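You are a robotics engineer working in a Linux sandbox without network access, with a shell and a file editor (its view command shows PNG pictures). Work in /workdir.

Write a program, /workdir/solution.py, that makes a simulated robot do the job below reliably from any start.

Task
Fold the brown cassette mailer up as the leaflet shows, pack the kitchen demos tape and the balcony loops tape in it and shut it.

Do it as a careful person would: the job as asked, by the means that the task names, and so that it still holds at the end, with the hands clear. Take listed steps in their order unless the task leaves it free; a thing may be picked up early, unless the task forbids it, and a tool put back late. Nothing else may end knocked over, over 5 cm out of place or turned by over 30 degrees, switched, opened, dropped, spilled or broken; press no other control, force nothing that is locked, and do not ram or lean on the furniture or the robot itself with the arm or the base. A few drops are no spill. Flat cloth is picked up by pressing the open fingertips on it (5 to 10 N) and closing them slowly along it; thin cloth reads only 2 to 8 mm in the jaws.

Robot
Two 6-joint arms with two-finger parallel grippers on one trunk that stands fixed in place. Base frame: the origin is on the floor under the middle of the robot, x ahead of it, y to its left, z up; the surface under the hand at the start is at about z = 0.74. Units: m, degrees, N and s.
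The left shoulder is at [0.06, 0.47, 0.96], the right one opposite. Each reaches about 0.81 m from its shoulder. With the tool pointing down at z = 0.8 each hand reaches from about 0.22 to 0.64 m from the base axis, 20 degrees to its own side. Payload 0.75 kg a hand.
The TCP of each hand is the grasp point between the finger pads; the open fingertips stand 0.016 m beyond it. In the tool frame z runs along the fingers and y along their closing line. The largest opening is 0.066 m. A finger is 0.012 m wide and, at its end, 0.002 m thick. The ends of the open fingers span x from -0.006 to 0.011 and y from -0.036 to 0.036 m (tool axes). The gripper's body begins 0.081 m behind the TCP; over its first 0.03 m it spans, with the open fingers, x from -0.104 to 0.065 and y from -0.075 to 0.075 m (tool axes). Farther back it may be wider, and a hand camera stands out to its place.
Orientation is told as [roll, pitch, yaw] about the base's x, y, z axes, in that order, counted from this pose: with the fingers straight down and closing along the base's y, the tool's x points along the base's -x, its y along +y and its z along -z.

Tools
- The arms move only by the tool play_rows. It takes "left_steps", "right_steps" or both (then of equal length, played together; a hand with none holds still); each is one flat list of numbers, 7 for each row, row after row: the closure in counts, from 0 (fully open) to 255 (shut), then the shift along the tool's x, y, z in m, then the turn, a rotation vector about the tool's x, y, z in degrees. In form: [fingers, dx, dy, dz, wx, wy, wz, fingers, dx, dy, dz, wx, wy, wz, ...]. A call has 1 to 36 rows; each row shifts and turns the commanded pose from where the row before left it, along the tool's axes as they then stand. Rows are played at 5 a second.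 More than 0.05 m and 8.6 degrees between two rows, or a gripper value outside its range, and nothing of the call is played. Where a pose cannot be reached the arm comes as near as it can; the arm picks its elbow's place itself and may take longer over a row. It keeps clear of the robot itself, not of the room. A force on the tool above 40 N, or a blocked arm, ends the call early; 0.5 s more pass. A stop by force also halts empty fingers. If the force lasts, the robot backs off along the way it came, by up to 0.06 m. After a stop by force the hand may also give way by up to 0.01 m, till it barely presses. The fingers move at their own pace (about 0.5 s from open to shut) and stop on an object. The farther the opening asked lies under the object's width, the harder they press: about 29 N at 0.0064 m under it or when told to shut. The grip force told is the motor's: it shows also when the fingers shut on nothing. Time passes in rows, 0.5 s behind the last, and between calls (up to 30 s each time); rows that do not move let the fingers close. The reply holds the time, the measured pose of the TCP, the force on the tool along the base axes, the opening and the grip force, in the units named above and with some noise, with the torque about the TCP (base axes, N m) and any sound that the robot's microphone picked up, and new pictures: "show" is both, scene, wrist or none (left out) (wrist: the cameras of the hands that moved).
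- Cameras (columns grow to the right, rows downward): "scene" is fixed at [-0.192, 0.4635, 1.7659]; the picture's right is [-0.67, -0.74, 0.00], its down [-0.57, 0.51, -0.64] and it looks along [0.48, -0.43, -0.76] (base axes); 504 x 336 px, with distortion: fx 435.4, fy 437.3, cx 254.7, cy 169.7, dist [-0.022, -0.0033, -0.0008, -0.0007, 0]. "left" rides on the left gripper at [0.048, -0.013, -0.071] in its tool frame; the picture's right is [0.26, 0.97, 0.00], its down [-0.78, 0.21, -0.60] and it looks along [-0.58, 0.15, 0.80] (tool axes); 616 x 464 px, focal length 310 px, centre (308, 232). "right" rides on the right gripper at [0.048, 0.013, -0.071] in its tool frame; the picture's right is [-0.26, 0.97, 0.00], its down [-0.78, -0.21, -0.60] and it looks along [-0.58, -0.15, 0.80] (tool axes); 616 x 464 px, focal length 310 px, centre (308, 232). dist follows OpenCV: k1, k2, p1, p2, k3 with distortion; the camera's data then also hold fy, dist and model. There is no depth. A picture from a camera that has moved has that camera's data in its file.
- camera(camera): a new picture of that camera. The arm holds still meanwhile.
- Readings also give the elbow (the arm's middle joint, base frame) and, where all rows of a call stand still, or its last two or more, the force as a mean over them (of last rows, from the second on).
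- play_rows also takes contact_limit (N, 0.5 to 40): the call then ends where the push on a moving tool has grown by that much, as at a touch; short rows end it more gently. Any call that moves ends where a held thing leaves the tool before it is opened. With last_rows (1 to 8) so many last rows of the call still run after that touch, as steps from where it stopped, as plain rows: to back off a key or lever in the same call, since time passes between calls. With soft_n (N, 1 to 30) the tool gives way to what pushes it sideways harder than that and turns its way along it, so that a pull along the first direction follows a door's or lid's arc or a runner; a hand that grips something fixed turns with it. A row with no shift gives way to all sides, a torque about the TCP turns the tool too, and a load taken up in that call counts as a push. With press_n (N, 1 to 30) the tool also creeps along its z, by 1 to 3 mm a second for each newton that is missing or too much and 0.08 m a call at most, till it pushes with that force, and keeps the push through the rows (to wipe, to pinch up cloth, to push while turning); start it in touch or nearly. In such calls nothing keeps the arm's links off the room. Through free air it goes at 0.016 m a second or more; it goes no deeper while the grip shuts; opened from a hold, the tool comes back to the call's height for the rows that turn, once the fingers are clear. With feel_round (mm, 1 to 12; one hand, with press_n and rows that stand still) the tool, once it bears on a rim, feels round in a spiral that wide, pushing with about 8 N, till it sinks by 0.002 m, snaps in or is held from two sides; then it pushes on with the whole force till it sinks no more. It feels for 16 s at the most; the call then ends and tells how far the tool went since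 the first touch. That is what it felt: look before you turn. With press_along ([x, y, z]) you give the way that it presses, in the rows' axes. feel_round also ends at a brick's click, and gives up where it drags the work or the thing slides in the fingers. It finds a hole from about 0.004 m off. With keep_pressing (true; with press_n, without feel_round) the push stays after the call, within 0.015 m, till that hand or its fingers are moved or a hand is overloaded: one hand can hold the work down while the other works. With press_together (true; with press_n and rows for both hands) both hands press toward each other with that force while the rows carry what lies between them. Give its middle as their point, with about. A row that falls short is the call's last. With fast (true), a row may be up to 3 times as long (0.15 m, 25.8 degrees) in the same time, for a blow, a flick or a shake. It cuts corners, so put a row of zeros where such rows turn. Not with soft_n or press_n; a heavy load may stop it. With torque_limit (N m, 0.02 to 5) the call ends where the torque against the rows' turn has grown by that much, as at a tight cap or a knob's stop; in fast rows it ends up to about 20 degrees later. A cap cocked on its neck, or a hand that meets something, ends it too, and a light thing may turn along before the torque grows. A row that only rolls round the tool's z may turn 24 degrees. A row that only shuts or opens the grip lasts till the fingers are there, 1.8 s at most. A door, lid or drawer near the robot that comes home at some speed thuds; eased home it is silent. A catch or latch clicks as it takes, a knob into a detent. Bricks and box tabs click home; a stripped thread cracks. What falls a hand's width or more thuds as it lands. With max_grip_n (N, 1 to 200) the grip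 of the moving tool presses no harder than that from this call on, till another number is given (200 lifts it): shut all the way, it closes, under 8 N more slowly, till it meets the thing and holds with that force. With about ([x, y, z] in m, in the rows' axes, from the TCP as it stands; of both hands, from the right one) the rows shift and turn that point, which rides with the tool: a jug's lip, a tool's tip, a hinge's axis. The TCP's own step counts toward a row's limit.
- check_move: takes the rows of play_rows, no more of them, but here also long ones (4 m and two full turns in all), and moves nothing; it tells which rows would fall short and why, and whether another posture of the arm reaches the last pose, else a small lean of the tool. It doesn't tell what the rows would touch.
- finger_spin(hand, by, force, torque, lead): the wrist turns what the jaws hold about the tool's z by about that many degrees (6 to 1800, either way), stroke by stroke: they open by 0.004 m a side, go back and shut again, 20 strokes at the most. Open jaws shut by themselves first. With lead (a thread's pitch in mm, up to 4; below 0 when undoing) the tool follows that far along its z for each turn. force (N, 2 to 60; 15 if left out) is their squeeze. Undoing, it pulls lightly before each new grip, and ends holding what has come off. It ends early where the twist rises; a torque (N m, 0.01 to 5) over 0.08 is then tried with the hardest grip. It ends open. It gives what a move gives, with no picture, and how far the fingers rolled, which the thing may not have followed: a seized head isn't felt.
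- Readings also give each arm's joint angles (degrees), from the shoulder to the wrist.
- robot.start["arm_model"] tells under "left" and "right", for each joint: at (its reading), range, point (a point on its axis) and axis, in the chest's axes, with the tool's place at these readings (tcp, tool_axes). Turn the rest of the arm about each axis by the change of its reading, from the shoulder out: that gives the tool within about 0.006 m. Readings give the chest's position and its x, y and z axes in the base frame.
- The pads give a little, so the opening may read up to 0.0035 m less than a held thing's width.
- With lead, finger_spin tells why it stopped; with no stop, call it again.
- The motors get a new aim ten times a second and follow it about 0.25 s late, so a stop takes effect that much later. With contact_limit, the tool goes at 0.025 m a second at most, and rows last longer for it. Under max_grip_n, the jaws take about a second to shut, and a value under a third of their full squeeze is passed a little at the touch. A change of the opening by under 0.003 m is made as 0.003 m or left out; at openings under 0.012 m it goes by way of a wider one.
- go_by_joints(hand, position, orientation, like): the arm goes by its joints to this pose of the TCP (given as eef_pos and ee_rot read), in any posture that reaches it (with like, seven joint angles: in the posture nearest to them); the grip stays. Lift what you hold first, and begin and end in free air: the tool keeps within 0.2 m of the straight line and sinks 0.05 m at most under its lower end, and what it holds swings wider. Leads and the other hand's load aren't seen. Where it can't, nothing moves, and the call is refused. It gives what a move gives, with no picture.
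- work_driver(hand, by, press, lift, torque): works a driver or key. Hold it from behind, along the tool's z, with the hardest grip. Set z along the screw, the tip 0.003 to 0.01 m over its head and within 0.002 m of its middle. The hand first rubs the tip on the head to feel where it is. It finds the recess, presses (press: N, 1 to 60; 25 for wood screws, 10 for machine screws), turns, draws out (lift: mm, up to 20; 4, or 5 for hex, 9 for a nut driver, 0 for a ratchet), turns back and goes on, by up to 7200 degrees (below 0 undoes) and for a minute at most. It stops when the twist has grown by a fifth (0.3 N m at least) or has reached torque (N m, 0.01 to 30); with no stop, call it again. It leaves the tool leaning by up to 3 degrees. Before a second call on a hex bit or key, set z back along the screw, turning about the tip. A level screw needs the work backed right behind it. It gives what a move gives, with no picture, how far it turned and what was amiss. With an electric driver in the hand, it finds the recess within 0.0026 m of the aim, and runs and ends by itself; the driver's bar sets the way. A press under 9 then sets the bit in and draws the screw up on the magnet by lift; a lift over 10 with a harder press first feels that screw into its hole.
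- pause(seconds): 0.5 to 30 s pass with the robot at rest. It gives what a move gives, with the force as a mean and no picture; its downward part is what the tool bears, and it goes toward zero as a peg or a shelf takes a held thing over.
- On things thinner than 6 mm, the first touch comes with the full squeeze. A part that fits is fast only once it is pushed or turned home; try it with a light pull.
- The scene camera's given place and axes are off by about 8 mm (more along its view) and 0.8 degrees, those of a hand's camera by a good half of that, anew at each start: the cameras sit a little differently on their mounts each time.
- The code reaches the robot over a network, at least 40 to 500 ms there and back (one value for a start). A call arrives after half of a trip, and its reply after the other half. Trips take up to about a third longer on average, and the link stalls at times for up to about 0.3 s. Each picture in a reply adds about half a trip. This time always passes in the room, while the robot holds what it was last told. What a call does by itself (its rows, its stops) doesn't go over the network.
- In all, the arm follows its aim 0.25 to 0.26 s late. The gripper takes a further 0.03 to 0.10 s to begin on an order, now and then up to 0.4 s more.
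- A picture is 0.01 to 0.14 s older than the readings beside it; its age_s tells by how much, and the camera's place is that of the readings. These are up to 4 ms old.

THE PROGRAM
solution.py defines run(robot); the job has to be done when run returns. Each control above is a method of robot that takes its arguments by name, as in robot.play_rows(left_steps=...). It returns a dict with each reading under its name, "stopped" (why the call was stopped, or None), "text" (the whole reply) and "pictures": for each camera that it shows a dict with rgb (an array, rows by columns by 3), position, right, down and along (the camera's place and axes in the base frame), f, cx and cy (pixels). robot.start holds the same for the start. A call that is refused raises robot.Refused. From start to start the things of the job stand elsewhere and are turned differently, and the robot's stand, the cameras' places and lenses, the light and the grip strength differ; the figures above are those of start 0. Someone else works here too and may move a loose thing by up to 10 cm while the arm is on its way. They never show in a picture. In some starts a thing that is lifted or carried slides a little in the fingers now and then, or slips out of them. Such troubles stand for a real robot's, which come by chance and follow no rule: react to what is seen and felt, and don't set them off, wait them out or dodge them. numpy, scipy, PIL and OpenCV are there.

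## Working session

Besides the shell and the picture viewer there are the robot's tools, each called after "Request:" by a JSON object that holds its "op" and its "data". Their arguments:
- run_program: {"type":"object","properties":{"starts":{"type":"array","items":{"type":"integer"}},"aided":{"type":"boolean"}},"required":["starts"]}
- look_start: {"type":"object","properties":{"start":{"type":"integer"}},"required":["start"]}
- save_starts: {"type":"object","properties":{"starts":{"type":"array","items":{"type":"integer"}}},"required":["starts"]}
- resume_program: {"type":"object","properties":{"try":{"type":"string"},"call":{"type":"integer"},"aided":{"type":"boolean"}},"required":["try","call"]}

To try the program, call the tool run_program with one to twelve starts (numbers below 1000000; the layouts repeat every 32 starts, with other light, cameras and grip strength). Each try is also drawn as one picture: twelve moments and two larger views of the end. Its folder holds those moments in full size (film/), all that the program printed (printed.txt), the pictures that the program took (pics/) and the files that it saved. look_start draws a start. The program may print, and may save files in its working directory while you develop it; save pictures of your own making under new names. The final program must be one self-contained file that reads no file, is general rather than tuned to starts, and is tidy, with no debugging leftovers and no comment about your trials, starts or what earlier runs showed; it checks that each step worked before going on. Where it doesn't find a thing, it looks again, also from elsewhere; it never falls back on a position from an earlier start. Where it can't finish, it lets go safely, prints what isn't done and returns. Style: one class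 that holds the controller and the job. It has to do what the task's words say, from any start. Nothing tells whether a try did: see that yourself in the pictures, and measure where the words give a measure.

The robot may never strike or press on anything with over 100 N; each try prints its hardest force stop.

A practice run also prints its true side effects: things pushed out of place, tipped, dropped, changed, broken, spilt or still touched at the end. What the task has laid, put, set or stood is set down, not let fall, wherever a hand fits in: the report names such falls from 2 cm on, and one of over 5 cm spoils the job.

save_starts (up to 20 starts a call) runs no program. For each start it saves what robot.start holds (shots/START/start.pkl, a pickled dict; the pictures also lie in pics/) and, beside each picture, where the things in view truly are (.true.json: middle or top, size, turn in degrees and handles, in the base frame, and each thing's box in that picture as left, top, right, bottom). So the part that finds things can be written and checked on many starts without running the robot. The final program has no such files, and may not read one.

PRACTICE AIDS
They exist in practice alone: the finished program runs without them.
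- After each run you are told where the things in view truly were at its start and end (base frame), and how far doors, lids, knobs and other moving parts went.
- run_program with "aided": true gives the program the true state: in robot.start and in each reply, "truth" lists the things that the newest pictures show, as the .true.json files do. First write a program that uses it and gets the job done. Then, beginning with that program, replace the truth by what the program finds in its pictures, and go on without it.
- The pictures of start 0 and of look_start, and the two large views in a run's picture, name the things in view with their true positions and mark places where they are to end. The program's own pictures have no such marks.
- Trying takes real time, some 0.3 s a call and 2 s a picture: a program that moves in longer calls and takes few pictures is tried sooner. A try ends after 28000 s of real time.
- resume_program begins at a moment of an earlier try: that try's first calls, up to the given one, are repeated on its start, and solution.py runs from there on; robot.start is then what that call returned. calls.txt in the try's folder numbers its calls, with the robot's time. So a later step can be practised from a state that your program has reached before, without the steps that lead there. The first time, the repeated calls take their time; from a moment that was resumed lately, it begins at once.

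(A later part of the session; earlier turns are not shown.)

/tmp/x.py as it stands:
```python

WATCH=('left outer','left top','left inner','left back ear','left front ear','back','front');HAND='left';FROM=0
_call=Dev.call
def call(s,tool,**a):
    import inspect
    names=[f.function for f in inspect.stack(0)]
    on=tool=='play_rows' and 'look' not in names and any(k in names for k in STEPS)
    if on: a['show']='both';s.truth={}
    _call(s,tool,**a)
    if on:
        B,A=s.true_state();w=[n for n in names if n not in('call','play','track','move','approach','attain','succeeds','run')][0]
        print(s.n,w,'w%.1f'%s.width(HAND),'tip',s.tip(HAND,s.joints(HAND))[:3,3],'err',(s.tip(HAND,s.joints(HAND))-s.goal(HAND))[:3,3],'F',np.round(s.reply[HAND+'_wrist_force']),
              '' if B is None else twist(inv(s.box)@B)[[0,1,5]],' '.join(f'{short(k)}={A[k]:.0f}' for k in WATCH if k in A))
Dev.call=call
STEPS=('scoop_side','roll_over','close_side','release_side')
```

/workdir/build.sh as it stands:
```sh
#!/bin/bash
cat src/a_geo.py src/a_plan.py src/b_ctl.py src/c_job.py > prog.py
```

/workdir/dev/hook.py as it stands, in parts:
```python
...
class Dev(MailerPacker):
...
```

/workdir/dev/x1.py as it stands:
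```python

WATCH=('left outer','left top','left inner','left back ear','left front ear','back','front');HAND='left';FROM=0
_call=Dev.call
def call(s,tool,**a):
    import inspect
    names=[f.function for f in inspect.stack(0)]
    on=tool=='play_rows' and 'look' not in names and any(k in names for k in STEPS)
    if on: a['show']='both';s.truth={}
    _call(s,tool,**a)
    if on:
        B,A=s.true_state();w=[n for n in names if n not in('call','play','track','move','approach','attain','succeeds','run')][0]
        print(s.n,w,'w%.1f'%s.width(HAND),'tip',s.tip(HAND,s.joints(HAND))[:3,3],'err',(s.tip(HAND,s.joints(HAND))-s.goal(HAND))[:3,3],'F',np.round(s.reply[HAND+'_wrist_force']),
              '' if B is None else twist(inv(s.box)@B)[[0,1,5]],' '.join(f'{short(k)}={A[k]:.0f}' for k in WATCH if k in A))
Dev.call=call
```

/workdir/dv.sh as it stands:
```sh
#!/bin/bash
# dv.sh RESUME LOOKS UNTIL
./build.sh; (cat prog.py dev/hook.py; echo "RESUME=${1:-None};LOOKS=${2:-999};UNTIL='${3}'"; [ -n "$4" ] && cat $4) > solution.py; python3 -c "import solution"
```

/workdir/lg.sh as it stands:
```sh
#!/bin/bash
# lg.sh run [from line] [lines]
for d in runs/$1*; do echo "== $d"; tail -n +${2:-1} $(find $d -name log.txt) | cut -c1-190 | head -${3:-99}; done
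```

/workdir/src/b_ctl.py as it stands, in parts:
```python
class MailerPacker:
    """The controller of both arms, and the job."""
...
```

Request:
{"op": "run_program", "data": {"starts": [32,35,42,53,57,58], "aided": true}}

```text
start 32: the program ran to its end; ended at 1495 s after 482 calls; force stops 0; side effects: none; picture: runs/056_start32/film.png
truly, at the start (base frame, m): brown cassette mailer middle [0.331, 0.041, 0.741], turned -102.0 degrees; kitchen demos tape middle [0.412, -0.227, 0.784], turned -56.0 degrees; brown cassette mailer inside top [0.335, 0.04, 0.743], turned -102.0 degrees; balcony loops tape middle [0.457, -0.294, 0.784], turned -56.0 degrees; brown cassette mailer left outer wall middle [0.355, 0.151, 0.741], turned to -0.0 degrees (shut 90.0, open 0.0); brown cassette mailer left wall top middle [0.361, 0.183, 0.741], turned to 0.0 degrees (shut 90.0, open 0.0); brown cassette mailer left front ear middle [0.274, 0.159, 0.741], turned to -0.0 degrees (shut 90.0, open 0.0); brown cassette mailer left back ear middle [0.431, 0.125, 0.741], turned to 0.0 degrees (shut 90.0, open 0.0); brown cassette mailer front wall middle [0.252, 0.058, 0.741], turned to 0.0 degrees (shut 90.0, open 0.0); brown cassette mailer back wall middle [0.411, 0.024, 0.741], turned to -0.0 degrees (shut 90.0, open 0.0); brown cassette mailer left inner wall middle [0.368, 0.214, 0.741], turned to 0.0 degrees (shut 90.0, open 0.0); tape stand middle [0.435, -0.261, 0.753], turned -56.0 degrees; brown cassette mailer left lid wing middle [0.509, 0.098, 0.741], turned to 0.0 degrees (shut 90.0, open 0.0); brown cassette mailer right outer wall middle [0.307, -0.069, 0.741], turned to -0.0 degrees (shut 90.0, open 0.0); brown cassette mailer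 lid middle [0.489, 0.007, 0.741], turned to -0.0 degrees (shut 90.0, open 0.0); brown cassette mailer right front ear middle [0.231, -0.043, 0.741], turned to -0.0 degrees (shut 90.0, open 0.0)
truly, at the end (base frame, m): brown cassette mailer left wall top middle [0.38, 0.196, 0.8], turned to 85.2 degrees (shut 90.0, open 0.0); brown cassette mailer right wall top middle [0.351, 0.039, 0.8], turned to 89.1 degrees (shut 90.0, open 0.0); brown cassette mailer left lid wing middle [0.379, 0.185, 0.776], turned to 97.0 degrees (shut 90.0, open 0.0); brown cassette mailer right lid wing middle [0.353, 0.048, 0.776], turned to 95.1 degrees (shut 90.0, open 0.0); brown cassette mailer left outer wall middle [0.381, 0.2, 0.771], turned to 89.5 degrees (shut 90.0, open 0.0); brown cassette mailer left inner wall middle [0.379, 0.193, 0.772], turned to 94.0 degrees (shut 90.0, open 0.0); brown cassette mailer right outer wall middle [0.35, 0.035, 0.771], turned to 89.5 degrees (shut 90.0, open 0.0); brown cassette mailer right inner wall middle [0.351, 0.042, 0.771], turned to 90.2 degrees (shut 90.0, open 0.0); brown cassette mailer lid middle [0.366, 0.117, 0.797], turned to 91.4 degrees (shut 90.0, open 0.0); brown cassette mailer front wall middle [0.313, 0.127, 0.77], turned to 89.3 degrees (shut 90.0, open 0.0); brown cassette mailer tuck flap middle [0.316, 0.127, 0.769], turned to 88.1 degrees (shut 90.0, open 0.0); brown cassette mailer back wall middle [0.416, 0.108, 0.771], turned to 91.2 degrees (shut 90.0, open 0.0); tape stand middle [0.435, -0.261, 0.753], turned -56.0 degrees
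truly, parts that move: brown cassette mailer left outer wall turns from 90 (shut) to 0 (open) degrees: -0 at the start, -0 to 90.4 on the way, 89.5 at the end; brown cassette mailer left wall top turns from 90 (shut) to 0 (open) degrees: 0 at the start, 0 to 98.3 on the way, 85.2 at the end; brown cassette mailer left front ear turns from 90 (shut) to 0 (open) degrees: -0 at the start, -19.1 to 149.9 on the way, 89.4 at the end; brown cassette mailer left back ear turns from 90 (shut) to 0 (open) degrees: 0 at the start, -20.9 to 144.7 on the way, 89.5 at the end; brown cassette mailer front wall turns from 90 (shut) to 0 (open) degrees: 0 at the start, 0 to 132.2 on the way, 89.3 at the end; brown cassette mailer back wall turns from 90 (shut) to 0 (open) degrees: -0 at the start, -0.1 to 132.7 on the way, 91.2 at the end; brown cassette mailer left inner wall turns from 90 (shut) to 0 (open) degrees: 0 at the start, 0 to 109.9 on the way, 94 at the end; brown cassette mailer left lid wing turns from 90 (shut) to 0 (open) degrees: 0 at the start, -1.3 to 166.3 on the way, 97 at the end
0 setbacks; Done: both tapes are packed and the mailer is shut.

start 35: the program ran to its end; ended at 1366 s after 501 calls; force stops 0; side effects: none; picture: runs/056_start35/film.png
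truly, at the start (base frame, m): brown cassette mailer middle [0.355, 0.017, 0.742], turned -74.0 degrees; kitchen demos tape middle [0.382, -0.219, 0.785], turned -74.0 degrees; brown cassette mailer inside top [0.359, 0.018, 0.743], turned -74.0 degrees; balcony loops tape middle [0.405, -0.296, 0.784], turned -74.0 degrees; tape stand middle [0.393, -0.258, 0.754], turned -74.0 degrees; brown cassette mailer left front ear middle [0.25, 0.094, 0.742], turned to 0.0 degrees (shut 90.0, open 0.0); brown cassette mailer left outer wall middle [0.324, 0.126, 0.742], turned to -0.0 degrees (shut 90.0, open 0.0); brown cassette mailer front wall middle [0.277, -0.005, 0.742], turned to 0.0 degrees (shut 90.0, open 0.0); brown cassette mailer right inner wall middle [0.403, -0.152, 0.742], turned to -0.1 degrees (shut 90.0, open 0.0); blue synth plug middle [0.57, -0.405, 0.747], turned -90.0 degrees; brown cassette mailer left wall top middle [0.315, 0.157, 0.742], turned to 0.0 degrees (shut 90.0, open 0.0); blue synth plug middle [0.57, -0.431, 0.747], turned -90.0 degrees; brown cassette mailer left inner wall middle [0.306, 0.187, 0.742], turned to 0.0 degrees (shut 90.0, open 0.0); brown cassette mailer right wall top middle [0.395, -0.122, 0.742], turned to -0.2 degrees (shut 90.0, open 0.0); green synth plug middle [0.57, -0.451, 0.747], turned -90.0 degrees; brown cassette mailer left back ear middle [0.404, 0.138, 0.742], turned to -0.0 degrees (shut 90.0, open 0.0)
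truly, at the end (base frame, m): brown cassette mailer left wall top middle [0.375, 0.191, 0.8], turned to 89.3 degrees (shut 90.0, open 0.0); brown cassette mailer right wall top middle [0.343, 0.034, 0.799], turned to 90.6 degrees (shut 90.0, open 0.0); brown cassette mailer left lid wing middle [0.374, 0.181, 0.776], turned to 95.2 degrees (shut 90.0, open 0.0); brown cassette mailer left outer wall middle [0.375, 0.194, 0.771], turned to 89.5 degrees (shut 90.0, open 0.0); brown cassette mailer right lid wing middle [0.346, 0.044, 0.776], turned to 97.5 degrees (shut 90.0, open 0.0); brown cassette mailer left inner wall middle [0.374, 0.187, 0.771], turned to 90.0 degrees (shut 90.0, open 0.0); brown cassette mailer right outer wall middle [0.342, 0.03, 0.771], turned to 89.5 degrees (shut 90.0, open 0.0); brown cassette mailer right inner wall middle [0.344, 0.037, 0.771], turned to 88.7 degrees (shut 90.0, open 0.0); brown cassette mailer lid middle [0.359, 0.112, 0.797], turned to 91.5 degrees (shut 90.0, open 0.0); brown cassette mailer front wall middle [0.307, 0.123, 0.77], turned to 89.3 degrees (shut 90.0, open 0.0); brown cassette mailer tuck flap middle [0.31, 0.122, 0.769], turned to 88.1 degrees (shut 90.0, open 0.0); brown cassette mailer back wall middle [0.41, 0.102, 0.771], turned to 91.1 degrees (shut 90.0, open 0.0); tape stand middle [0.393, -0.258, 0.753], turned -74.0 degrees
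truly, parts that move: brown cassette mailer left front ear turns from 90 (shut) to 0 (open) degrees: 0 at the start, -19.6 to 149.6 on the way, 89.4 at the end; brown cassette mailer left outer wall turns from 90 (shut) to 0 (open) degrees: -0 at the start, -0 to 90.4 on the way, 89.5 at the end; brown cassette mailer front wall turns from 90 (shut) to 0 (open) degrees: 0 at the start, 0 to 132.5 on the way, 89.3 at the end; brown cassette mailer right inner wall turns from 90 (shut) to 0 (open) degrees: -0.1 at the start, -0.1 to 110 on the way, 88.7 at the end; brown cassette mailer left wall top turns from 90 (shut) to 0 (open) degrees: 0 at the start, -0.1 to 98.6 on the way, 89.3 at the end; brown cassette mailer left inner wall turns from 90 (shut) to 0 (open) degrees: 0 at the start, -0.1 to 106.5 on the way, 90 at the end; brown cassette mailer right wall top turns from 90 (shut) to 0 (open) degrees: -0.2 at the start, -0.2 to 93.1 on the way, 90.6 at the end; brown cassette mailer left back ear turns from 90 (shut) to 0 (open) degrees: -0 at the start, -21.2 to 142.6 on the way, 89.5 at the end
0 setbacks; Done: both tapes are packed and the mailer is shut.

start 42: the program ran to its end; ended at 1475 s after 495 calls; force stops 1, the hardest at 40 N; side effects: none; picture: runs/056_start42/film.png
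truly, at the start (base frame, m): brown cassette mailer middle [0.319, 0.04, 0.741], turned -63.0 degrees; kitchen demos tape middle [0.377, -0.227, 0.784], turned -94.0 degrees; brown cassette mailer inside top [0.323, 0.042, 0.743], turned -63.0 degrees; balcony loops tape middle [0.372, -0.307, 0.784], turned -94.0 degrees; brown cassette mailer back wall middle [0.392, 0.077, 0.741], turned to -0.0 degrees (shut 90.0, open 0.0); brown cassette mailer left back ear middle [0.343, 0.168, 0.741], turned to 0.0 degrees (shut 90.0, open 0.0); brown cassette mailer right back ear middle [0.437, -0.015, 0.741], turned to 0.0 degrees (shut 90.0, open 0.0); brown cassette mailer left outer wall middle [0.267, 0.14, 0.741], turned to -0.0 degrees (shut 90.0, open 0.0); brown cassette mailer front wall middle [0.247, 0.003, 0.741], turned to 0.0 degrees (shut 90.0, open 0.0); brown cassette mailer right outer wall middle [0.371, -0.06, 0.741], turned to -0.0 degrees (shut 90.0, open 0.0); brown cassette mailer lid middle [0.462, 0.114, 0.741], turned to -0.0 degrees (shut 90.0, open 0.0); brown cassette mailer left wall top middle [0.252, 0.169, 0.741], turned to 0.0 degrees (shut 90.0, open 0.0); brown cassette mailer right wall top middle [0.385, -0.089, 0.741], turned to 0.0 degrees (shut 90.0, open 0.0); brown cassette mailer left lid wing middle [0.42, 0.197, 0.741], turned to 0.0 degrees (shut 90.0, open 0.0); brown cassette mailer left front ear middle [0.201, 0.095, 0.741], turned to -0.0 degrees (shut 90.0, open 0.0); brown cassette mailer right lid wing middle [0.506, 0.032, 0.741], turned to 0.0 degrees (shut 90.0, open 0.0)
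truly, at the end (base frame, m): brown cassette mailer left wall top middle [0.373, 0.191, 0.8], turned to 89.5 degrees (shut 90.0, open 0.0); brown cassette mailer right wall top middle [0.34, 0.034, 0.8], turned to 80.7 degrees (shut 90.0, open 0.0); brown cassette mailer left lid wing middle [0.371, 0.18, 0.776], turned to 96.3 degrees (shut 90.0, open 0.0); brown cassette mailer left outer wall middle [0.373, 0.194, 0.771], turned to 89.5 degrees (shut 90.0, open 0.0); brown cassette mailer right lid wing middle [0.343, 0.044, 0.776], turned to 97.7 degrees (shut 90.0, open 0.0); brown cassette mailer left inner wall middle [0.372, 0.187, 0.771], turned to 89.8 degrees (shut 90.0, open 0.0); brown cassette mailer right outer wall middle [0.339, 0.03, 0.771], turned to 89.6 degrees (shut 90.0, open 0.0); brown cassette mailer right inner wall middle [0.341, 0.037, 0.772], turned to 98.5 degrees (shut 90.0, open 0.0); brown cassette mailer lid middle [0.357, 0.112, 0.797], turned to 91.4 degrees (shut 90.0, open 0.0); brown cassette mailer front wall middle [0.305, 0.123, 0.77], turned to 89.2 degrees (shut 90.0, open 0.0); brown cassette mailer tuck flap middle [0.308, 0.122, 0.769], turned to 88.2 degrees (shut 90.0, open 0.0); brown cassette mailer back wall middle [0.407, 0.102, 0.771], turned to 91.2 degrees (shut 90.0, open 0.0); tape stand middle [0.374, -0.269, 0.753], turned -93.0 degrees; mailer leaflet middle [0.714, 0.069, 0.873], turned -90.0 degrees
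truly, parts that move: brown cassette mailer back wall turns from 90 (shut) to 0 (open) degrees: -0 at the start, -0.1 to 132.8 on the way, 91.2 at the end; brown cassette mailer left back ear turns from 90 (shut) to 0 (open) degrees: 0 at the start, -22 to 141.3 on the way, 89.5 at the end; brown cassette mailer right back ear turns from 90 (shut) to 0 (open) degrees: 0 at the start, -6.3 to 133 on the way, 89.5 at the end; brown cassette mailer left outer wall turns from 90 (shut) to 0 (open) degrees: -0 at the start, -0 to 90.3 on the way, 89.5 at the end; brown cassette mailer front wall turns from 90 (shut) to 0 (open) degrees: 0 at the start, 0 to 133.7 on the way, 89.2 at the end; brown cassette mailer right outer wall turns from 90 (shut) to 0 (open) degrees: -0 at the start, -0.3 to 90.4 on the way, 89.6 at the end; brown cassette mailer lid turns from 90 (shut) to 0 (open) degrees: -0 at the start, -4.3 to 91.4 on the way, 91.4 at the end; brown cassette mailer left wall top turns from 90 (shut) to 0 (open) degrees: 0 at the start, 0 to 98.2 on the way, 89.5 at the end
1 setbacks; Done: both tapes are packed and the mailer is shut.

start 53: the program ran to its end; ended at 873 s after 303 calls; force stops 1, the hardest at 40 N; side effects: tape mailer back is still touched; tape mailer lid is still touched; picture: runs/056_start53/film.png
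truly, at the start (base frame, m): brown cassette mailer middle [0.314, 0.203, 0.741], turned -70.0 degrees; kitchen demos tape middle [0.35, -0.066, 0.784], turned -93.0 degrees; brown cassette mailer inside top [0.318, 0.204, 0.743], turned -70.0 degrees; balcony loops tape middle [0.345, -0.146, 0.784], turned -93.0 degrees; brown cassette mailer left back ear middle [0.354, 0.327, 0.741], turned to 0.0 degrees (shut 90.0, open 0.0); brown cassette mailer left outer wall middle [0.276, 0.309, 0.741], turned to -0.0 degrees (shut 90.0, open 0.0); brown cassette mailer left wall top middle [0.265, 0.339, 0.741], turned to 0.0 degrees (shut 90.0, open 0.0); brown cassette mailer back wall middle [0.391, 0.231, 0.741], turned to -0.0 degrees (shut 90.0, open 0.0); brown cassette mailer left inner wall middle [0.254, 0.369, 0.741], turned to 0.0 degrees (shut 90.0, open 0.0); brown cassette mailer left lid wing middle [0.435, 0.345, 0.741], turned to 0.0 degrees (shut 90.0, open 0.0); tape stand middle [0.347, -0.106, 0.753], turned -93.0 degrees; brown cassette mailer left front ear middle [0.204, 0.273, 0.741], turned to -0.0 degrees (shut 90.0, open 0.0); brown cassette mailer lid middle [0.466, 0.258, 0.741], turned to -0.0 degrees (shut 90.0, open 0.0); brown cassette mailer front wall middle [0.238, 0.175, 0.741], turned to 0.0 degrees (shut 90.0, open 0.0); brown cassette mailer right inner wall middle [0.374, 0.037, 0.741], turned to 0.0 degrees (shut 90.0, open 0.0); brown cassette mailer right wall top middle [0.363, 0.067, 0.741], turned to 0.0 degrees (shut 90.0, open 0.0)
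truly, at the end (base frame, m): brown cassette mailer middle [0.272, -0.07, 0.812], turned 75.0 degrees; kitchen demos tape middle [0.348, -0.066, 0.784], turned -93.0 degrees; brown cassette mailer inside top [0.268, -0.069, 0.81], turned 75.0 degrees; balcony loops tape middle [0.312, -0.145, 0.784], turned -93.0 degrees; brown cassette mailer front wall middle [0.303, -0.063, 0.868], turned to 79.5 degrees (shut 90.0, open 0.0); brown cassette mailer right front ear middle [0.304, 0.016, 0.837], turned to 84.4 degrees (shut 90.0, open 0.0); brown cassette mailer left front ear middle [0.263, -0.136, 0.876], turned to 89.7 degrees (shut 90.0, open 0.0); brown cassette mailer right inner wall middle [0.263, 0.037, 0.834], turned to 70.9 degrees (shut 90.0, open 0.0); brown cassette mailer right wall top middle [0.276, 0.059, 0.819], turned to 42.8 degrees (shut 90.0, open 0.0); brown cassette mailer right outer wall middle [0.286, 0.033, 0.804], turned to 50.4 degrees (shut 90.0, open 0.0); brown cassette mailer right lid wing middle [0.181, 0.059, 0.829], turned to 0.9 degrees (shut 90.0, open 0.0); brown cassette mailer lid middle [0.157, -0.028, 0.851], turned to -0.3 degrees (shut 90.0, open 0.0); brown cassette mailer right back ear middle [0.249, 0.022, 0.794], turned to 79.7 degrees (shut 90.0, open 0.0); brown cassette mailer tuck flap middle [0.106, -0.002, 0.901], turned to -0.0 degrees (shut 90.0, open 0.0); brown cassette mailer back wall middle [0.211, -0.056, 0.799], turned to 80.8 degrees (shut 90.0, open 0.0); brown cassette mailer left outer wall middle [0.241, -0.173, 0.843], turned to 9.0 degrees (shut 90.0, open 0.0)
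truly, parts that move: brown cassette mailer left back ear turns from 90 (shut) to 0 (open) degrees: 0 at the start, -21.5 to 134.6 on the way, 71.2 at the end; brown cassette mailer left outer wall turns from 90 (shut) to 0 (open) degrees: -0 at the start, -0 to 24.4 on the way, 9 at the end; brown cassette mailer left wall top turns from 90 (shut) to 0 (open) degrees: 0 at the start, -0.1 to 1.3 on the way, 0.8 at the end; brown cassette mailer back wall turns from 90 (shut) to 0 (open) degrees: -0 at the start, -0.2 to 133 on the way, 80.8 at the end; brown cassette mailer left inner wall turns from 90 (shut) to 0 (open) degrees: 0 at the start, -0.1 to 1.1 on the way, 0.9 at the end; brown cassette mailer left lid wing turns from 90 (shut) to 0 (open) degrees: 0 at the start, 0 to 0.6 on the way, 0.4 at the end; brown cassette mailer left front ear turns from 90 (shut) to 0 (open) degrees: -0 at the start, -20.3 to 152.8 on the way, 89.7 at the end; brown cassette mailer lid turns from 90 (shut) to 0 (open) degrees: -0 at the start, -0.6 to 0.3 on the way, -0.3 at the end
4 setbacks; Stopped: the robot refused a move: it found no way there; nothing moved. Not done: right side wall r

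start 57: the program ran to its end; ended at 1483 s after 480 calls; force stops 0; side effects: none; picture: runs/056_start57/film.png
truly, at the start (base frame, m): brown cassette mailer middle [0.301, 0.194, 0.741], turned -106.0 degrees; kitchen demos tape middle [0.441, -0.092, 0.784], turned -95.0 degrees; brown cassette mailer inside top [0.305, 0.193, 0.743], turned -106.0 degrees; balcony loops tape middle [0.434, -0.172, 0.784], turned -95.0 degrees; brown cassette mailer back wall middle [0.38, 0.172, 0.741], turned to -0.0 degrees (shut 90.0, open 0.0); brown cassette mailer left back ear middle [0.407, 0.271, 0.741], turned to 0.0 degrees (shut 90.0, open 0.0); brown cassette mailer lid middle [0.457, 0.15, 0.741], turned to -0.0 degrees (shut 90.0, open 0.0); brown cassette mailer left outer wall middle [0.332, 0.302, 0.741], turned to -0.0 degrees (shut 90.0, open 0.0); brown cassette mailer left lid wing middle [0.483, 0.24, 0.741], turned to 0.0 degrees (shut 90.0, open 0.0); brown cassette mailer right back ear middle [0.35, 0.073, 0.741], turned to 0.0 degrees (shut 90.0, open 0.0); brown cassette mailer left wall top middle [0.341, 0.333, 0.741], turned to 0.0 degrees (shut 90.0, open 0.0); brown cassette mailer front wall middle [0.223, 0.216, 0.741], turned to -0.0 degrees (shut 90.0, open 0.0); brown cassette mailer right outer wall middle [0.271, 0.086, 0.741], turned to -0.0 degrees (shut 90.0, open 0.0); brown cassette mailer right lid wing middle [0.432, 0.06, 0.741], turned to 0.0 degrees (shut 90.0, open 0.0); brown cassette mailer left front ear middle [0.252, 0.315, 0.741], turned to -0.0 degrees (shut 90.0, open 0.0); brown cassette mailer left inner wall middle [0.35, 0.364, 0.741], turned to 0.0 degrees (shut 90.0, open 0.0)
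truly, at the end (base frame, m): brown cassette mailer left wall top middle [0.373, 0.199, 0.799], turned to 91.0 degrees (shut 90.0, open 0.0); brown cassette mailer right wall top middle [0.341, 0.042, 0.8], turned to 88.8 degrees (shut 90.0, open 0.0); brown cassette mailer left lid wing middle [0.372, 0.189, 0.776], turned to 95.5 degrees (shut 90.0, open 0.0); brown cassette mailer left outer wall middle [0.373, 0.202, 0.771], turned to 89.5 degrees (shut 90.0, open 0.0); brown cassette mailer right lid wing middle [0.344, 0.052, 0.776], turned to 97.2 degrees (shut 90.0, open 0.0); brown cassette mailer left inner wall middle [0.372, 0.195, 0.771], turned to 88.3 degrees (shut 90.0, open 0.0); brown cassette mailer right outer wall middle [0.34, 0.039, 0.771], turned to 89.5 degrees (shut 90.0, open 0.0); brown cassette mailer right inner wall middle [0.342, 0.046, 0.771], turned to 90.5 degrees (shut 90.0, open 0.0); brown cassette mailer lid middle [0.357, 0.121, 0.797], turned to 91.4 degrees (shut 90.0, open 0.0); brown cassette mailer front wall middle [0.305, 0.131, 0.77], turned to 89.3 degrees (shut 90.0, open 0.0); brown cassette mailer tuck flap middle [0.308, 0.13, 0.769], turned to 88.1 degrees (shut 90.0, open 0.0); brown cassette mailer back wall middle [0.408, 0.11, 0.771], turned to 91.1 degrees (shut 90.0, open 0.0); tape stand middle [0.437, -0.135, 0.753], turned -94.0 degrees; blue synth plug middle [0.57, -0.255, 0.747], turned -90.0 degrees
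truly, parts that move: brown cassette mailer back wall turns from 90 (shut) to 0 (open) degrees: -0 at the start, -0.2 to 132.7 on the way, 91.1 at the end; brown cassette mailer left back ear turns from 90 (shut) to 0 (open) degrees: 0 at the start, -21.8 to 145.5 on the way, 89.5 at the end; brown cassette mailer lid turns from 90 (shut) to 0 (open) degrees: -0 at the start, -4.1 to 91.5 on the way, 91.4 at the end; brown cassette mailer left outer wall turns from 90 (shut) to 0 (open) degrees: -0 at the start, -0 to 90.4 on the way, 89.5 at the end; brown cassette mailer left lid wing turns from 90 (shut) to 0 (open) degrees: 0 at the start, -1.6 to 163.5 on the way, 95.5 at the end; brown cassette mailer right back ear turns from 90 (shut) to 0 (open) degrees: 0 at the start, -5.6 to 131.7 on the way, 89.5 at the end; brown cassette mailer left wall top turns from 90 (shut) to 0 (open) degrees: 0 at the start, 0 to 98.3 on the way, 91 at the end; brown cassette mailer front wall turns from 90 (shut) to 0 (open) degrees: -0 at the start, -0 to 132.5 on the way, 89.3 at the end
0 setbacks; Done: both tapes are packed and the mailer is shut.

start 58: the program ran to its end; ended at 1467 s after 481 calls; force stops 0; side effects: none; picture: runs/056_start58/film.png
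truly, at the start (base frame, m): brown cassette mailer middle [0.286, 0.084, 0.741], turned -119.0 degrees; kitchen demos tape middle [0.37, -0.179, 0.784], turned -75.0 degrees; brown cassette mailer inside top [0.29, 0.082, 0.743], turned -119.0 degrees; balcony loops tape middle [0.391, -0.257, 0.784], turned -75.0 degrees; brown cassette mailer back wall middle [0.358, 0.045, 0.741], turned to -0.0 degrees (shut 90.0, open 0.0); brown cassette mailer right outer wall middle [0.232, -0.015, 0.741], turned to -0.0 degrees (shut 90.0, open 0.0); brown cassette mailer front wall middle [0.215, 0.123, 0.741], turned to 0.0 degrees (shut 90.0, open 0.0); brown cassette mailer right back ear middle [0.307, -0.045, 0.741], turned to 0.0 degrees (shut 90.0, open 0.0); brown cassette mailer right wall top middle [0.217, -0.044, 0.741], turned to 0.0 degrees (shut 90.0, open 0.0); brown cassette mailer right inner wall middle [0.201, -0.071, 0.741], turned to 0.0 degrees (shut 90.0, open 0.0); brown cassette mailer left outer wall middle [0.34, 0.182, 0.741], turned to -0.0 degrees (shut 90.0, open 0.0); brown cassette mailer left back ear middle [0.406, 0.136, 0.741], turned to 0.0 degrees (shut 90.0, open 0.0); brown cassette mailer lid middle [0.428, 0.006, 0.741], turned to -0.0 degrees (shut 90.0, open 0.0); brown cassette mailer left front ear middle [0.265, 0.212, 0.741], turned to -0.0 degrees (shut 90.0, open 0.0); brown cassette mailer right lid wing middle [0.384, -0.076, 0.741], turned to 0.0 degrees (shut 90.0, open 0.0); brown cassette mailer left wall top middle [0.355, 0.211, 0.741], turned to 0.0 degrees (shut 90.0, open 0.0)
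truly, at the end (base frame, m): brown cassette mailer right wall top middle [0.343, 0.042, 0.8], turned to 89.0 degrees (shut 90.0, open 0.0); brown cassette mailer left wall top middle [0.375, 0.199, 0.8], turned to 88.8 degrees (shut 90.0, open 0.0); brown cassette mailer right lid wing middle [0.346, 0.051, 0.776], turned to 94.8 degrees (shut 90.0, open 0.0); brown cassette mailer left lid wing middle [0.374, 0.189, 0.776], turned to 95.0 degrees (shut 90.0, open 0.0); brown cassette mailer right outer wall middle [0.342, 0.038, 0.771], turned to 89.5 degrees (shut 90.0, open 0.0); brown cassette mailer right inner wall middle [0.343, 0.045, 0.771], turned to 90.3 degrees (shut 90.0, open 0.0); brown cassette mailer left outer wall middle [0.376, 0.202, 0.771], turned to 89.5 degrees (shut 90.0, open 0.0); brown cassette mailer left inner wall middle [0.374, 0.195, 0.771], turned to 90.4 degrees (shut 90.0, open 0.0); brown cassette mailer lid middle [0.359, 0.12, 0.797], turned to 91.5 degrees (shut 90.0, open 0.0); brown cassette mailer front wall middle [0.307, 0.131, 0.77], turned to 89.3 degrees (shut 90.0, open 0.0); brown cassette mailer tuck flap middle [0.31, 0.13, 0.769], turned to 88.1 degrees (shut 90.0, open 0.0); brown cassette mailer back wall middle [0.41, 0.11, 0.771], turned to 91.1 degrees (shut 90.0, open 0.0); tape stand middle [0.381, -0.219, 0.753], turned -75.0 degrees; mailer leaflet middle [0.737, 0.12, 0.873], turned -90.0 degrees
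truly, parts that move: brown cassette mailer back wall turns from 90 (shut) to 0 (open) degrees: -0 at the start, -0.1 to 133.1 on the way, 91.1 at the end; brown cassette mailer right outer wall turns from 90 (shut) to 0 (open) degrees: -0 at the start, -0 to 90.5 on the way, 89.5 at the end; brown cassette mailer front wall turns from 90 (shut) to 0 (open) degrees: 0 at the start, 0 to 132.7 on the way, 89.3 at the end; brown cassette mailer right back ear turns from 90 (shut) to 0 (open) degrees: 0 at the start, -4.7 to 134.1 on the way, 89.5 at the end; brown cassette mailer right wall top turns from 90 (shut) to 0 (open) degrees: 0 at the start, 0 to 98.8 on the way, 89 at the end; brown cassette mailer right inner wall turns from 90 (shut) to 0 (open) degrees: 0 at the start, 0 to 107.9 on the way, 90.3 at the end; brown cassette mailer left outer wall turns from 90 (shut) to 0 (open) degrees: -0 at the start, -0 to 90.4 on the way, 89.5 at the end; brown cassette mailer left back ear turns from 90 (shut) to 0 (open) degrees: 0 at the start, -21.8 to 143.4 on the way, 89.5 at the end
0 setbacks; Done: both tapes are packed and the mailer is shut.
```

```bash
cd /workdir; ./lg.sh 056_start53 11; grep -B2 -A6 'STOP\|Setback' runs/056_start42/log.txt | cut -c1-170|head -30; grep -h 'held up' runs/056*/log.txt | tr -d '\n'; grep -c 'click, click' runs/056*/log.txt
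```

```text
== runs/056_start53
208 t564 box 353,192,-5 e[ 3.9 -2.2  0.6] q0.96 c0 fr=80 ba=64 lfe=87/92 lbe=84/79
237 t694 box 354,193,-5 e[ 4.2 -1.8 -0.1] q0.95 c0 fr=80/79 ba=62/62 lbe=84/78 rfe=87/86 rbe=83/80
263 t783 box 337,125,-5 e[ 5.  -2.  -0.1] q0.76 c0 lbe=84/78 lo=0/10 ro=52/51 rt=28/29 ri=1/2
  287 STOP stopped in row 35 (right hand): the arm was blocked; the commanded pose is now t
Setback: stopped in row 35 (right hand): the arm was blocked; the commanded pose is now the measured one
  300 STOP stopped in row 8 (right hand): the force on the tool passed its limit at 40 N (t
Setback: stopped in row 8 (right hand): the force on the tool passed its limit at 40 N (the readings are from after the stop) (hand on the other arm); the commanded pose is now the measured 
Setback: the robot refused a move: it found no way there; nothing moved
Setback: the robot refused a move: it found no way there; nothing moved
Stopped: the robot refused a move: it found no way there; nothing moved. Not done: right side wall rolled, left side wall rolled, kitchen demos tape packed, balcony loops tape packed, tuck f
258 t801 box 335,123,-5 e[0.9 4.3 0.8] q0.84 c0 lbe=88/79 lo=0/11 ro=52/51 rt=29/30 ri=2/2
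  275 heard click, click
  276 STOP stopped in row 2 (right hand): the force on the tool passed its limit at 40 N (t
Setback: stopped in row 2 (right hand): the force on the tool passed its limit at 40 N (the readings are from after the stop); the commanded pose is now the measured one
288 t872 box 337,125,-5 e[1.1 4.9 0.6] q0.84 c0 lfe=91/76 lbe=88/71 lo=0/10 ro=91/90 rt=90/81 ri=90/98
  319 heard click, click
334 t1014 box 361,115,-10 e[-0.2  5.2  0.7] q0.95 c0 lo=90/90 lt=90/90 li=90/90 rt=90/81 ri=90/98
  339 kitchen demos tape [ 382.3 -221.5] -2.9 ([0.377, -0.227, 0.784], -4.0)
363 t1073 box 359,115,-11 e[-0.3  5.6  0.5] q0.96 c0 rt=90/81 ri=90/98
  centre [13.  1.] (array([13.3, -0.5, 11. ]), np.float64(-1.0), 90) [5. 2.]
  held up -0.2  held up -0.3  held up -3.0  held up 0.9  held up 0.0  held up -3.4  held up -0.7  held up -0.5  held up -3.7  held up -0.1  held up -0.4  held up -3.0  held up -0.5  held up -0.6  held up -3.0runs/056_start32/log.txt:2
runs/056_start35/log.txt:2
runs/056_start42/log.txt:2
runs/056_start53/log.txt:0
runs/056_start57/log.txt:2
runs/056_start58/log.txt:2
```

View /workdir/runs/056_start53/film.png

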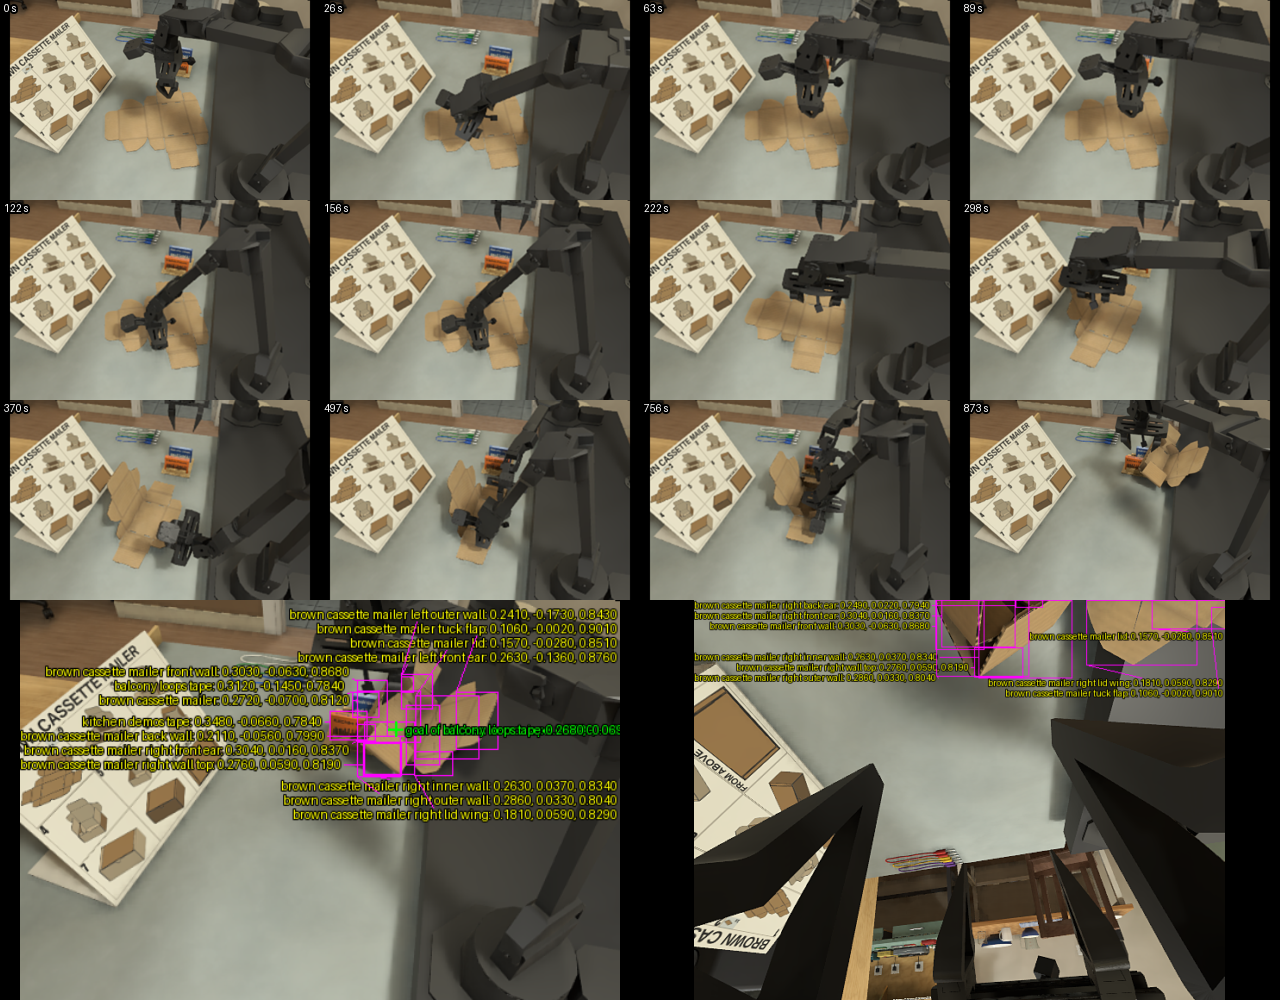

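```bash
cd /workdir && sed -n 264,292p runs/056_start53/calls.txt | awk '{printf "%s:%s ",$1,$2}'; cat > dev/x2.py <<'E'

_play=Dev.play
def play(s,paths,**o):
    import inspect
    names=[f.function for f in inspect.stack(0)];n=len(next(iter(paths.values())))
    if 'close_side' in names and n>6:
        for i in range(0,n,4): _play(s,{h:p[i:i+4] for h,p in paths.items()},**o)
    else: _play(s,paths,**o)
Dev.play=play
_cs=Dev.close_side
def roll_over(s,h,*t):
    if t[0]==165: raise Stop
    MailerPacker.roll_over(s,h,*t)
Dev.roll_over=roll_over
E
(cat dev/x1.py dev/x2.py; echo "STEPS=('roll_over','close_side');HAND='right';WATCH=('right outer','right top','right inner','right back ear','right front ear','back','front')") > /tmp/x.py; ./dv.sh "('056_start53',263)" 1 "" /tmp/x.py
```

```text
264:787.1 265:793.4 266:794.9 267:796.0 268:797.1 269:798.2 270:799.6 271:800.7 272:803.2 273:808.5 274:810.4 275:816.4 276:819.5 277:822.2 278:825.4 279:826.7 280:827.7 281:830.2 282:832.7 283:834.3 284:836.3 285:838.0 286:839.8 287:847.6 288:849.0 289:850.9 290:853.0 291:854.3 292:856.0 
```

Request:
{"op": "resume_program", "data": {"try": "056_start53", "call": 263, "aided": true}}

```text
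start 53: the program ran to its end; ended at 814 s after 18 calls; force stops 0; side effects: none; picture: runs/057_start53/film.png
truly, at the start (base frame, m): brown cassette mailer middle [0.314, 0.203, 0.741], turned -70.0 degrees; kitchen demos tape middle [0.35, -0.066, 0.784], turned -93.0 degrees; brown cassette mailer inside top [0.318, 0.204, 0.743], turned -70.0 degrees; balcony loops tape middle [0.345, -0.146, 0.784], turned -93.0 degrees; brown cassette mailer left back ear middle [0.354, 0.327, 0.741], turned to 0.0 degrees (shut 90.0, open 0.0); brown cassette mailer left outer wall middle [0.276, 0.309, 0.741], turned to -0.0 degrees (shut 90.0, open 0.0); brown cassette mailer left wall top middle [0.265, 0.339, 0.741], turned to 0.0 degrees (shut 90.0, open 0.0); brown cassette mailer back wall middle [0.391, 0.231, 0.741], turned to -0.0 degrees (shut 90.0, open 0.0); brown cassette mailer left inner wall middle [0.254, 0.369, 0.741], turned to 0.0 degrees (shut 90.0, open 0.0); brown cassette mailer left lid wing middle [0.435, 0.345, 0.741], turned to 0.0 degrees (shut 90.0, open 0.0); tape stand middle [0.347, -0.106, 0.753], turned -93.0 degrees; brown cassette mailer left front ear middle [0.204, 0.273, 0.741], turned to -0.0 degrees (shut 90.0, open 0.0); brown cassette mailer lid middle [0.466, 0.258, 0.741], turned to -0.0 degrees (shut 90.0, open 0.0); brown cassette mailer front wall middle [0.238, 0.175, 0.741], turned to 0.0 degrees (shut 90.0, open 0.0); brown cassette mailer right inner wall middle [0.374, 0.037, 0.741], turned to 0.0 degrees (shut 90.0, open 0.0); brown cassette mailer right wall top middle [0.363, 0.067, 0.741], turned to 0.0 degrees (shut 90.0, open 0.0)
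truly, at the end (base frame, m): brown cassette mailer middle [0.331, 0.117, 0.741], turned -95.0 degrees; kitchen demos tape middle [0.35, -0.066, 0.784], turned -93.0 degrees; brown cassette mailer inside top [0.335, 0.117, 0.743], turned -95.0 degrees; balcony loops tape middle [0.345, -0.146, 0.784], turned -93.0 degrees; brown cassette mailer right inner wall middle [0.321, -0.008, 0.821], turned to 1.4 degrees (shut 90.0, open 0.0); brown cassette mailer right lid wing middle [0.425, 0.016, 0.839], turned to 0.3 degrees (shut 90.0, open 0.0); brown cassette mailer tuck flap middle [0.467, 0.106, 0.907], turned to -0.0 degrees (shut 90.0, open 0.0); brown cassette mailer right wall top middle [0.321, -0.003, 0.79], turned to 29.0 degrees (shut 90.0, open 0.0); brown cassette mailer left lid wing middle [0.44, 0.202, 0.839], turned to 0.4 degrees (shut 90.0, open 0.0); brown cassette mailer lid middle [0.432, 0.109, 0.839], turned to -0.1 degrees (shut 90.0, open 0.0); brown cassette mailer right back ear middle [0.369, 0.03, 0.776], turned to 79.9 degrees (shut 90.0, open 0.0); brown cassette mailer right front ear middle [0.289, 0.039, 0.773], turned to 85.6 degrees (shut 90.0, open 0.0); brown cassette mailer right outer wall middle [0.323, 0.016, 0.764], turned to 50.5 degrees (shut 90.0, open 0.0); brown cassette mailer left front ear middle [0.303, 0.2, 0.773], turned to 91.4 degrees (shut 90.0, open 0.0); brown cassette mailer left back ear middle [0.383, 0.198, 0.776], turned to 78.6 degrees (shut 90.0, open 0.0); brown cassette mailer left inner wall middle [0.346, 0.292, 0.759], turned to 0.3 degrees (shut 90.0, open 0.0)
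truly, parts that move: brown cassette mailer left back ear turns from 90 (shut) to 0 (open) degrees: 0 at the start, -21.5 to 134.6 on the way, 78.6 at the end; brown cassette mailer left outer wall turns from 90 (shut) to 0 (open) degrees: -0 at the start, -0 to 24.4 on the way, 10 at the end; brown cassette mailer left wall top turns from 90 (shut) to 0 (open) degrees: 0 at the start, -0.1 to 1.3 on the way, 1.1 at the end; brown cassette mailer back wall turns from 90 (shut) to 0 (open) degrees: -0 at the start, -0.2 to 133 on the way, 63.4 at the end; brown cassette mailer left inner wall turns from 90 (shut) to 0 (open) degrees: 0 at the start, -0.1 to 0.3 on the way, 0.3 at the end; brown cassette mailer left lid wing turns from 90 (shut) to 0 (open) degrees: 0 at the start, 0 to 0.6 on the way, 0.4 at the end; brown cassette mailer left front ear turns from 90 (shut) to 0 (open) degrees: -0 at the start, -20.3 to 152.8 on the way, 91.4 at the end; brown cassette mailer lid turns from 90 (shut) to 0 (open) degrees: -0 at the start, -0.1 to 0.3 on the way, -0.1 at the end
1 setbacks; stopped by hook
```

```bash
cd /workdir; ./lg.sh 057
```

```text
== runs/057_start53
Setback: the left hand does not hold the ear: it is 0.0 mm open
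281 t814 box 336,115,-5 e[ 4.9 -1.7  0.2] q0.79 c0 ba=64 lbe=83/79
stopped by hook
```

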